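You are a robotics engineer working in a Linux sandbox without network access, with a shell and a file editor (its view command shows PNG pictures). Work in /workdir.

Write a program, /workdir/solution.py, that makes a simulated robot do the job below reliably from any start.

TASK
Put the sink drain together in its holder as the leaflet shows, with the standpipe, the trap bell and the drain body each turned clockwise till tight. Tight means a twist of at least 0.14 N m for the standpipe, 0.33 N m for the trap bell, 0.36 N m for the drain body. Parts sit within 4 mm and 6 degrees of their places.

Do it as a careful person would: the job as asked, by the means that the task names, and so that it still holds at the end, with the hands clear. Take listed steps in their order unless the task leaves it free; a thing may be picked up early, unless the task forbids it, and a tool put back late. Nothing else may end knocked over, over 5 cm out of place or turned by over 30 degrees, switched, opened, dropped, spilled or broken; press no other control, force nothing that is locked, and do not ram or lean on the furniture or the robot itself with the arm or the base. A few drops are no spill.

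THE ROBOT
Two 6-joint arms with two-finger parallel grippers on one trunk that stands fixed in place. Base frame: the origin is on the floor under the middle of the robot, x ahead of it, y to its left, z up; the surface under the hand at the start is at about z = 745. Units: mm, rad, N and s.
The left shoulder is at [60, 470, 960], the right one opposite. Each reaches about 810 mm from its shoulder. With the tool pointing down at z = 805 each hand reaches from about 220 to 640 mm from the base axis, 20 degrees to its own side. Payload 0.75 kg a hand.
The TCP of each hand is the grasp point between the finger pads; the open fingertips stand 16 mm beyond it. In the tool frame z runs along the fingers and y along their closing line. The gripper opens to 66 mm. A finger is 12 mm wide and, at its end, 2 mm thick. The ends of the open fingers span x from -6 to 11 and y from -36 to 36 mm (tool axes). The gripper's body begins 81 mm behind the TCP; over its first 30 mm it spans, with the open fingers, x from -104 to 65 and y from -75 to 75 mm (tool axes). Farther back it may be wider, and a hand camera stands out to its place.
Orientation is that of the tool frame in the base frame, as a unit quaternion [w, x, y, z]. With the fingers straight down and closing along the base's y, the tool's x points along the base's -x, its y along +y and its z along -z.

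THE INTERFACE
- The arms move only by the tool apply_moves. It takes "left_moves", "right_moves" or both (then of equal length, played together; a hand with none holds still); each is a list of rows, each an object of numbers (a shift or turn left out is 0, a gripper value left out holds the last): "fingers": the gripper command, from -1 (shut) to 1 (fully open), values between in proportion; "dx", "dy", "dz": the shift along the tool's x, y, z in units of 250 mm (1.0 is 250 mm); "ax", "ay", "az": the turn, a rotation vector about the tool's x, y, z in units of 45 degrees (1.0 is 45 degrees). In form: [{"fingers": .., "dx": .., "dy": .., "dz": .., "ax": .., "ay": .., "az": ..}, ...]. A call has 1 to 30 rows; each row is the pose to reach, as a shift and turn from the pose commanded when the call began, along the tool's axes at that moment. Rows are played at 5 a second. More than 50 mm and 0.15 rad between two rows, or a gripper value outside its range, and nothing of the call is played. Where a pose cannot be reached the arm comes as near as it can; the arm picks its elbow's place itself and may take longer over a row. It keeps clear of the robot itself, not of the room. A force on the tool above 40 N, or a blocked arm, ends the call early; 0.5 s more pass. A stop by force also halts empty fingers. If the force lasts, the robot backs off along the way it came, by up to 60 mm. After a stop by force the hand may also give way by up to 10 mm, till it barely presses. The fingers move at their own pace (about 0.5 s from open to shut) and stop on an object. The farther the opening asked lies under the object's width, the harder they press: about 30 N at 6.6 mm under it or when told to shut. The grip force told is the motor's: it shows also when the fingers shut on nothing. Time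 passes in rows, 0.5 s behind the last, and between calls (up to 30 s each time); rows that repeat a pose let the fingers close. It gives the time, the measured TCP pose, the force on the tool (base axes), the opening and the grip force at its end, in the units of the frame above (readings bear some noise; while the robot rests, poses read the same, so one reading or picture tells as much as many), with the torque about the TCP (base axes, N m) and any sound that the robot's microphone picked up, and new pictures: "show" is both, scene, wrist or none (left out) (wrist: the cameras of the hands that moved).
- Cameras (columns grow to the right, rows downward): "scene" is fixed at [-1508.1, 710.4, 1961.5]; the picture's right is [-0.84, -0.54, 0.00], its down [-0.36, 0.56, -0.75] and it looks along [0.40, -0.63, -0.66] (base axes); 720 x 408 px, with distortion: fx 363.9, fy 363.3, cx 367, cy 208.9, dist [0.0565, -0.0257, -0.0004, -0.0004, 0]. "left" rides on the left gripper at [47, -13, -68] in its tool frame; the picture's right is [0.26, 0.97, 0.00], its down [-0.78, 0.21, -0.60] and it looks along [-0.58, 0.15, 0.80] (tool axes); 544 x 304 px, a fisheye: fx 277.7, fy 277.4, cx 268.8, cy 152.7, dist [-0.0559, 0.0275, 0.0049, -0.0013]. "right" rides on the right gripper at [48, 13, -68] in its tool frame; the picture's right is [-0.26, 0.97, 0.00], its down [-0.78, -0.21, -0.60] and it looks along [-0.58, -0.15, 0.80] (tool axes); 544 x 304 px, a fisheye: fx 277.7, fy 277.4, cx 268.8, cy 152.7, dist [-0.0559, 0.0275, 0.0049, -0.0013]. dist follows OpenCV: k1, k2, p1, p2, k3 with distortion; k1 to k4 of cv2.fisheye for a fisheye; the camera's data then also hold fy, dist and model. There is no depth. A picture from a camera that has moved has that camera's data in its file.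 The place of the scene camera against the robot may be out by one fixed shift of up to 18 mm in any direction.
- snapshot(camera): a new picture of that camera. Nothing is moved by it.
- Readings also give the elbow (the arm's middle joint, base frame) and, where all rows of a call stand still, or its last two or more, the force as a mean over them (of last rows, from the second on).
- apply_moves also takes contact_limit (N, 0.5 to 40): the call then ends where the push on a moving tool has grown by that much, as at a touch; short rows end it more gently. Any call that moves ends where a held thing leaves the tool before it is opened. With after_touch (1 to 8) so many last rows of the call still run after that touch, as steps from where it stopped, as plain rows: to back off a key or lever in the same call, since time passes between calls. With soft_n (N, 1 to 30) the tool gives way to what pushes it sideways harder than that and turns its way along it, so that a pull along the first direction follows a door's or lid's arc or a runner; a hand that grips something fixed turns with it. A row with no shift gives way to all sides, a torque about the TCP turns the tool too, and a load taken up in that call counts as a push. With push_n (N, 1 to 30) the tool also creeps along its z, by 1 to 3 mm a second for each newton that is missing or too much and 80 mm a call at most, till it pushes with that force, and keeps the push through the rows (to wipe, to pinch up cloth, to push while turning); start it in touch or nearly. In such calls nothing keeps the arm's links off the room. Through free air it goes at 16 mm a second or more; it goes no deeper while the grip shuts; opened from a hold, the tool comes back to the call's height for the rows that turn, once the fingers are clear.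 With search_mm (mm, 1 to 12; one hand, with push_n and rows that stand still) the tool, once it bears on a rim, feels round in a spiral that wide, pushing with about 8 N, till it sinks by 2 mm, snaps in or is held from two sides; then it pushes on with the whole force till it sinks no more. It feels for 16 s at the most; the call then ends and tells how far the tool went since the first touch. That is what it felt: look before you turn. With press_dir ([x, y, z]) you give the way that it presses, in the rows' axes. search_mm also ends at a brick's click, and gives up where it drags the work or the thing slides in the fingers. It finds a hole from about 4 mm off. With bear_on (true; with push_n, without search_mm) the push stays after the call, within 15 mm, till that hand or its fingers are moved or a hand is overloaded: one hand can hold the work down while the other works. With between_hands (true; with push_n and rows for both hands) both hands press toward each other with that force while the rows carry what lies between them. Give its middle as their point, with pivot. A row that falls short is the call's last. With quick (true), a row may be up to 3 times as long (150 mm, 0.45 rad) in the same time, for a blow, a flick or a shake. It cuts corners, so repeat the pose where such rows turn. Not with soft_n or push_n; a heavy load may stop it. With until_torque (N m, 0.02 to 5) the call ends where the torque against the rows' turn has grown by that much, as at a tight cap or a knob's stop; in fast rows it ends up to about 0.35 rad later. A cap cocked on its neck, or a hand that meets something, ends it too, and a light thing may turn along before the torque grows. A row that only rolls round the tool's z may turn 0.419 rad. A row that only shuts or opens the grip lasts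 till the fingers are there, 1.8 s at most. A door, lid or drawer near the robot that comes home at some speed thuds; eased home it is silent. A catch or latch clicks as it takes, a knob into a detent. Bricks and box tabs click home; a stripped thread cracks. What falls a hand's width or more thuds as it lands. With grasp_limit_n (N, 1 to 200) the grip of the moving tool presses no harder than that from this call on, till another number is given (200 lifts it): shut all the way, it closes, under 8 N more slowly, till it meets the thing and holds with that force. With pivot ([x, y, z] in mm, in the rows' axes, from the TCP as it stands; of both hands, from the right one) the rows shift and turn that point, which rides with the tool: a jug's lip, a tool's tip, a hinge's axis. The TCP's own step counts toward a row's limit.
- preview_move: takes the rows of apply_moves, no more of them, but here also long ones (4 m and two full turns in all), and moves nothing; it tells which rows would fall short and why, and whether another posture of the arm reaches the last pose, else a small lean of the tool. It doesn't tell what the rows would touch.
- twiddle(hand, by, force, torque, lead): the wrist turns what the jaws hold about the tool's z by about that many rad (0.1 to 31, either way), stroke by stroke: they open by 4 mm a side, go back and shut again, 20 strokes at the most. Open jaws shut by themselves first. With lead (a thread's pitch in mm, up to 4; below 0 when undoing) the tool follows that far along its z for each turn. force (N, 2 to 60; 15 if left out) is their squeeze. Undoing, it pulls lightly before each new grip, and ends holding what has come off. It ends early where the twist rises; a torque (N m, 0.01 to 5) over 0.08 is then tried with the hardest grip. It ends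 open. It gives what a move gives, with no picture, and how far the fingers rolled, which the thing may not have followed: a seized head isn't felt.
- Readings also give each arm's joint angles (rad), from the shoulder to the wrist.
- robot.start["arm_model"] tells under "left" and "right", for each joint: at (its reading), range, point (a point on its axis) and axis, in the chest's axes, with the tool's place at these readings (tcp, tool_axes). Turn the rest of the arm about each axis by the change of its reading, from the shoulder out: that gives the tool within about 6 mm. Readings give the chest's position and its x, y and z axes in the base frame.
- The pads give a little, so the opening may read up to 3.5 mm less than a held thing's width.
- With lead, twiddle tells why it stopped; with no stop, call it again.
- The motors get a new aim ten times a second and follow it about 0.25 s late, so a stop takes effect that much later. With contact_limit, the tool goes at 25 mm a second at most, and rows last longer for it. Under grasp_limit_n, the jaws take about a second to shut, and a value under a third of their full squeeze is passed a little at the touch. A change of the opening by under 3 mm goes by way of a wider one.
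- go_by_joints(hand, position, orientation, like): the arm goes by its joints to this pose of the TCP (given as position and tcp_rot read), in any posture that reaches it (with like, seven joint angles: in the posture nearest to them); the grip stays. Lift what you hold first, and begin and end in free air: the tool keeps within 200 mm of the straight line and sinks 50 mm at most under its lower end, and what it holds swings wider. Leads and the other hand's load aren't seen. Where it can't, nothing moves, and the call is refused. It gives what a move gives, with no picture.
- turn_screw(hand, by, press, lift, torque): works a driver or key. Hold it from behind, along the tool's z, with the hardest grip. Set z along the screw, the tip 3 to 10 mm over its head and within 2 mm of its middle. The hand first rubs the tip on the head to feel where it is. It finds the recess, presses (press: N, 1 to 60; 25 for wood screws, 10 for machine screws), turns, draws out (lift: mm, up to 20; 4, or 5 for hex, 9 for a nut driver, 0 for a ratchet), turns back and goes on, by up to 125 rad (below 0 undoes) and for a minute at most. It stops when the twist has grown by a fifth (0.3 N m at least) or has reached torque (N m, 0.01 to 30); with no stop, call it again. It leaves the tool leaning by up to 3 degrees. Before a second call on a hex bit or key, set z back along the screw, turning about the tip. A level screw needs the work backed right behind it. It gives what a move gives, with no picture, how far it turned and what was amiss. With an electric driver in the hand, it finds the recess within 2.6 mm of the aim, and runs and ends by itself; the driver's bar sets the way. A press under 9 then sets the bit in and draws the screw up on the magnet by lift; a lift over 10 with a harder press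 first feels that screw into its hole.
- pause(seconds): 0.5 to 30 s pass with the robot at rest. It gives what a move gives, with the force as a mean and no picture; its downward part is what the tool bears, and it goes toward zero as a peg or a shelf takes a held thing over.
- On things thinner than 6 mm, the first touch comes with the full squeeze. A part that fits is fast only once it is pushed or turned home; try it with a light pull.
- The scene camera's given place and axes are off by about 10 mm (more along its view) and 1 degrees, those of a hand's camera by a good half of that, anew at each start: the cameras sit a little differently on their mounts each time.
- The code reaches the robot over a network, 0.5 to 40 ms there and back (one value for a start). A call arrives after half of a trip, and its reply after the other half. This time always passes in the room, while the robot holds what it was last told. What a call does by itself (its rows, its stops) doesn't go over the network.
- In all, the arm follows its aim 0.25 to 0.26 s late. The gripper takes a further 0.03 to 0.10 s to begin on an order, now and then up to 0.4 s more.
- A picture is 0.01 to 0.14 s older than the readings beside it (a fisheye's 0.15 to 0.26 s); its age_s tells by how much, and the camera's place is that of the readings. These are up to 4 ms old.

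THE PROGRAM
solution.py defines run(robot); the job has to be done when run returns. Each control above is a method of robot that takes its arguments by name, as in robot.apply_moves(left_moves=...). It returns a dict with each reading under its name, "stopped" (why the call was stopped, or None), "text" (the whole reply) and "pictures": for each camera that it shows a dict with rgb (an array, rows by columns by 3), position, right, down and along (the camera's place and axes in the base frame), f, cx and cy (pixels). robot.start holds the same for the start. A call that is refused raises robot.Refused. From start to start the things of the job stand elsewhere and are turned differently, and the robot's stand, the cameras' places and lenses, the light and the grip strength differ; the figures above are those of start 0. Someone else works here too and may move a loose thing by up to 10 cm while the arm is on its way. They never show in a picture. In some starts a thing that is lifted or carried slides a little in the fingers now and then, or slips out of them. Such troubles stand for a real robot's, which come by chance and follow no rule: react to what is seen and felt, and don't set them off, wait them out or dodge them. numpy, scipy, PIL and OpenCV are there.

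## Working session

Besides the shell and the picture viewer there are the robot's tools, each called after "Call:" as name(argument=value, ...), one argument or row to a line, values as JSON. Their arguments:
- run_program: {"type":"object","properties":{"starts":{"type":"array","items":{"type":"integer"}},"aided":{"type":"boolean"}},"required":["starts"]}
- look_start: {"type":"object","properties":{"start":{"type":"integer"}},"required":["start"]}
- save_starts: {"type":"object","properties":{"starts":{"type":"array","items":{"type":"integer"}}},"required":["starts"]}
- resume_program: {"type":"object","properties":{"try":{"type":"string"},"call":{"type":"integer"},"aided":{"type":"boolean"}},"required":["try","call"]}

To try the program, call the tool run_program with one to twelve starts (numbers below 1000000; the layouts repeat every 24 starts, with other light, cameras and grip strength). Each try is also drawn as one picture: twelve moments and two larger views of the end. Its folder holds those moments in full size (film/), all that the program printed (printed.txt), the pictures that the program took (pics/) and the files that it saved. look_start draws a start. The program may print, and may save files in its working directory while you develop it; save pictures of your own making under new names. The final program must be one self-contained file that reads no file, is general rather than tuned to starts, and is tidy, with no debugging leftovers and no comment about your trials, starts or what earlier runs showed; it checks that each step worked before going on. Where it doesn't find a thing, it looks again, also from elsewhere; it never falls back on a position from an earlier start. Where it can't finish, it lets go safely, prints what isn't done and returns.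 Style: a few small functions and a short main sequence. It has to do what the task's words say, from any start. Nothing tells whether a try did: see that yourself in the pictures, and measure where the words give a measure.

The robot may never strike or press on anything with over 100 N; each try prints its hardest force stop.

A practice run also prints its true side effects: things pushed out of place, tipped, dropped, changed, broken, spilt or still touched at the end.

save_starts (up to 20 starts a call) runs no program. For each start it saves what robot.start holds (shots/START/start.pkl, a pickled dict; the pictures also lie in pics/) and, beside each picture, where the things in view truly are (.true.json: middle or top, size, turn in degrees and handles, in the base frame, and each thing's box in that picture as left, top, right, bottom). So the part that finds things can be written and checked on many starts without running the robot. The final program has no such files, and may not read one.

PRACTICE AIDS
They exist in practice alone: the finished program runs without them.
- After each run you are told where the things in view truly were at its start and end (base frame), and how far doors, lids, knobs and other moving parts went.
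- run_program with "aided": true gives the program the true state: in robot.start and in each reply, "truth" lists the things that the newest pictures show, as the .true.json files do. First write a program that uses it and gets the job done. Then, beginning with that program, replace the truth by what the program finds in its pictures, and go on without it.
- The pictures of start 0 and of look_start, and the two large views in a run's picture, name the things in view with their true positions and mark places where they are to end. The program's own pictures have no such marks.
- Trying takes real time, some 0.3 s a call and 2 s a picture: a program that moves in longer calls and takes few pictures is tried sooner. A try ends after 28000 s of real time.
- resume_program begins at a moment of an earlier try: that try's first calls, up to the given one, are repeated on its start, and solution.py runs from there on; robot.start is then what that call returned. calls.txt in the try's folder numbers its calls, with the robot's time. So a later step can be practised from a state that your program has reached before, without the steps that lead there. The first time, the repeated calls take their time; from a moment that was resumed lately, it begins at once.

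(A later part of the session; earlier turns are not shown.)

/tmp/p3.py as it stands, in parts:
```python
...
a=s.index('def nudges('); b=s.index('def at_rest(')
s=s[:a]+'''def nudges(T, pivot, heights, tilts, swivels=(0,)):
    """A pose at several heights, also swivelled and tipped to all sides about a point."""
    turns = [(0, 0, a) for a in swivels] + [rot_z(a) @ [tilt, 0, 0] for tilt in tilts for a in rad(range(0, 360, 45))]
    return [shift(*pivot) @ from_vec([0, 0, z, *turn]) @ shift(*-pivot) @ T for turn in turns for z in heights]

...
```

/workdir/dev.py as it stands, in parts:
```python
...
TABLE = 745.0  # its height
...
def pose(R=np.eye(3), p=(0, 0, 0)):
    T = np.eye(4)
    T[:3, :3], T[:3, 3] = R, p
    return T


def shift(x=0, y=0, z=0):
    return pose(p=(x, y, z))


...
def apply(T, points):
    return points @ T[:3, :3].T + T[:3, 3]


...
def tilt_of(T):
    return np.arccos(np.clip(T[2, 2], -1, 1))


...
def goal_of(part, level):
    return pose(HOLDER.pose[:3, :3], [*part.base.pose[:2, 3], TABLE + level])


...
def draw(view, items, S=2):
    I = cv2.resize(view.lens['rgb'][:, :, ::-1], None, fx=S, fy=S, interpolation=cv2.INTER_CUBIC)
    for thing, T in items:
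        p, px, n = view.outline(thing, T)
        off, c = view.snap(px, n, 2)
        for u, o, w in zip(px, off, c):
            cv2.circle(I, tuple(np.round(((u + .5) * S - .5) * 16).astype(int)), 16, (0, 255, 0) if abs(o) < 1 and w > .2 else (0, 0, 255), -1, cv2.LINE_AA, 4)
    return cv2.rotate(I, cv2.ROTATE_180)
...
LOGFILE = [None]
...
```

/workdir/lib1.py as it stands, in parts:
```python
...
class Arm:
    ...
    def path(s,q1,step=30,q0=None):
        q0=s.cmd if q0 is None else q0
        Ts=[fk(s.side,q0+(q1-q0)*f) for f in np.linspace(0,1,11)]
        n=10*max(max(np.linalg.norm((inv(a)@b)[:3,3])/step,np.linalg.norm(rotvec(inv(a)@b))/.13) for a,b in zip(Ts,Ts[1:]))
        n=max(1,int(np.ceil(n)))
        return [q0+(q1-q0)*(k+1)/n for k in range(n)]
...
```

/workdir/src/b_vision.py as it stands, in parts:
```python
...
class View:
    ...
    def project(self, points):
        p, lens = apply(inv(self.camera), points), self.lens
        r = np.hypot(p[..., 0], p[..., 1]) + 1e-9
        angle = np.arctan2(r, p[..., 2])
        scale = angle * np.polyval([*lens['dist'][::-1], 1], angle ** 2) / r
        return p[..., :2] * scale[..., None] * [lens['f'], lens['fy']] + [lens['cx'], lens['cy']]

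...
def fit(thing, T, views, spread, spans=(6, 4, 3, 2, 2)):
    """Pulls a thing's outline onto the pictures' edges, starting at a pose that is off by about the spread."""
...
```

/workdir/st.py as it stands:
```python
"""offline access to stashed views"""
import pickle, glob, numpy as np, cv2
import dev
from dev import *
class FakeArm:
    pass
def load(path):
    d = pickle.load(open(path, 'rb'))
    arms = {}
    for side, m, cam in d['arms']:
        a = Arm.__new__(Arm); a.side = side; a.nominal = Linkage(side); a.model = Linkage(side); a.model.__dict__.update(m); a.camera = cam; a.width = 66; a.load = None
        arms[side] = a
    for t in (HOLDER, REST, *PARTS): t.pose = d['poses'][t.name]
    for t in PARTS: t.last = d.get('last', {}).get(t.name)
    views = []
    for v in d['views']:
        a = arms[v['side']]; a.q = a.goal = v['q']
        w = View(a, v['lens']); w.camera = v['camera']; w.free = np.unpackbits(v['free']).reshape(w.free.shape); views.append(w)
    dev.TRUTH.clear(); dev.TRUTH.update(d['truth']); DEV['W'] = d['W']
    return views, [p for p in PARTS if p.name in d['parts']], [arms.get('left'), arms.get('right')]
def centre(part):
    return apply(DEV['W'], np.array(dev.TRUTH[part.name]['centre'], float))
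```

```bash
cd /workdir && cat > /tmp/n.py <<'E'
import sys; sys.path.insert(0,'/workdir')
from st import *
LOGFILE[0]=open('/dev/null','w')
tiles=[]
for f in sorted(glob.glob(f'runs/035_start*/s*_inspect_guard.pkl')):
    views,(part,),arms=load(f)
    base = fit(part.base, part.base.pose, views, [1.5, 1.5, 1.5, .02, .02, .001]); part.base.pose = base.pose if base.good else part.base.pose
    F=[fit(part,shift(z=z)@part.pose,views,[4,4,3,.05,.05,.001],(9,6,4,3,2,2)) for z in (0,5)]+[fit(part,goal_of(part,150),views,[1,1,1,.01,.01,.001],(3,2,2))]
    print(f[14:16],'base q%.2f z%.1f t%.1f'%(base.quality,base.pose[2,3]-TABLE,np.degrees(tilt_of(base.pose))),' | '.join('q%.2f n%d z%.1f t%.1f'%(x.quality,x.count,x.pose[2,3]-TABLE,np.degrees(tilt_of(x.pose))) for x in F))
    if len(tiles)<12:
      for v in views:
        I=draw(v,[(part,F[2].pose)],3); c=(np.array([544,304])-v.project(apply(part.pose,np.array([0,0,10]))))*3
        I=cv2.getRectSubPix(I,(500,500),tuple(map(float,c))); tiles.append(cv2.resize((255*(I/255)**.6).astype(np.uint8),(400,400),interpolation=cv2.INTER_AREA))
cv2.imwrite('v/a.png',np.vstack([np.hstack(tiles[i:i+4]) for i in (0,4,8)]))
E
python3 /tmp/n.py
```

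```text
48 base q0.83 z67.2 t0.1 q0.70 n106 z154.8 t2.3 | q0.71 n106 z154.9 t2.2 | q0.82 n99 z150.1 t0.3
49 base q0.79 z67.6 t0.3 q0.68 n100 z154.8 t2.4 | q0.66 n100 z154.9 t2.4 | q0.71 n109 z150.6 t0.1
50 base q0.87 z67.4 t0.1 q0.64 n105 z154.8 t2.0 | q0.64 n105 z154.9 t2.1 | q0.85 n95 z150.4 t0.2
51 base q0.78 z66.6 t0.1 q0.53 n100 z153.9 t2.4 | q0.54 n100 z153.9 t2.4 | q0.81 n90 z149.4 t0.2
52 base q0.91 z67.2 t0.2 q0.63 n107 z154.9 t2.2 | q0.66 n107 z155.1 t2.1 | q0.81 n118 z150.3 t0.0
53 base q0.86 z67.4 t0.1 q0.55 n102 z154.4 t2.1 | q0.54 n102 z154.5 t2.2 | q0.72 n101 z150.2 t0.1
54 base q0.89 z67.3 t0.2 q0.62 n110 z155.1 t1.6 | q0.60 n109 z155.3 t1.9 | q0.79 n120 z150.2 t0.1
55 base q0.95 z66.9 t0.2 q0.57 n106 z154.3 t3.2 | q0.63 n109 z154.4 t2.3 | q0.89 n98 z149.8 t0.2
56 base q0.77 z67.0 t0.0 q0.61 n101 z154.8 t2.0 | q0.61 n101 z154.9 t2.0 | q0.64 n109 z151.0 t0.0
57 base q0.92 z67.2 t0.2 q0.66 n104 z154.9 t2.4 | q0.68 n102 z155.0 t2.5 | q0.83 n89 z150.3 t0.1
58 base q0.76 z67.6 t0.1 q0.63 n101 z154.9 t2.4 | q0.66 n101 z155.1 t2.4 | q0.77 n111 z150.4 t0.1
59 base q0.78 z67.2 t0.2 q0.57 n108 z154.6 t2.2 | q0.57 n105 z154.8 t2.5 | q0.81 n111 z150.1 t0.2
```

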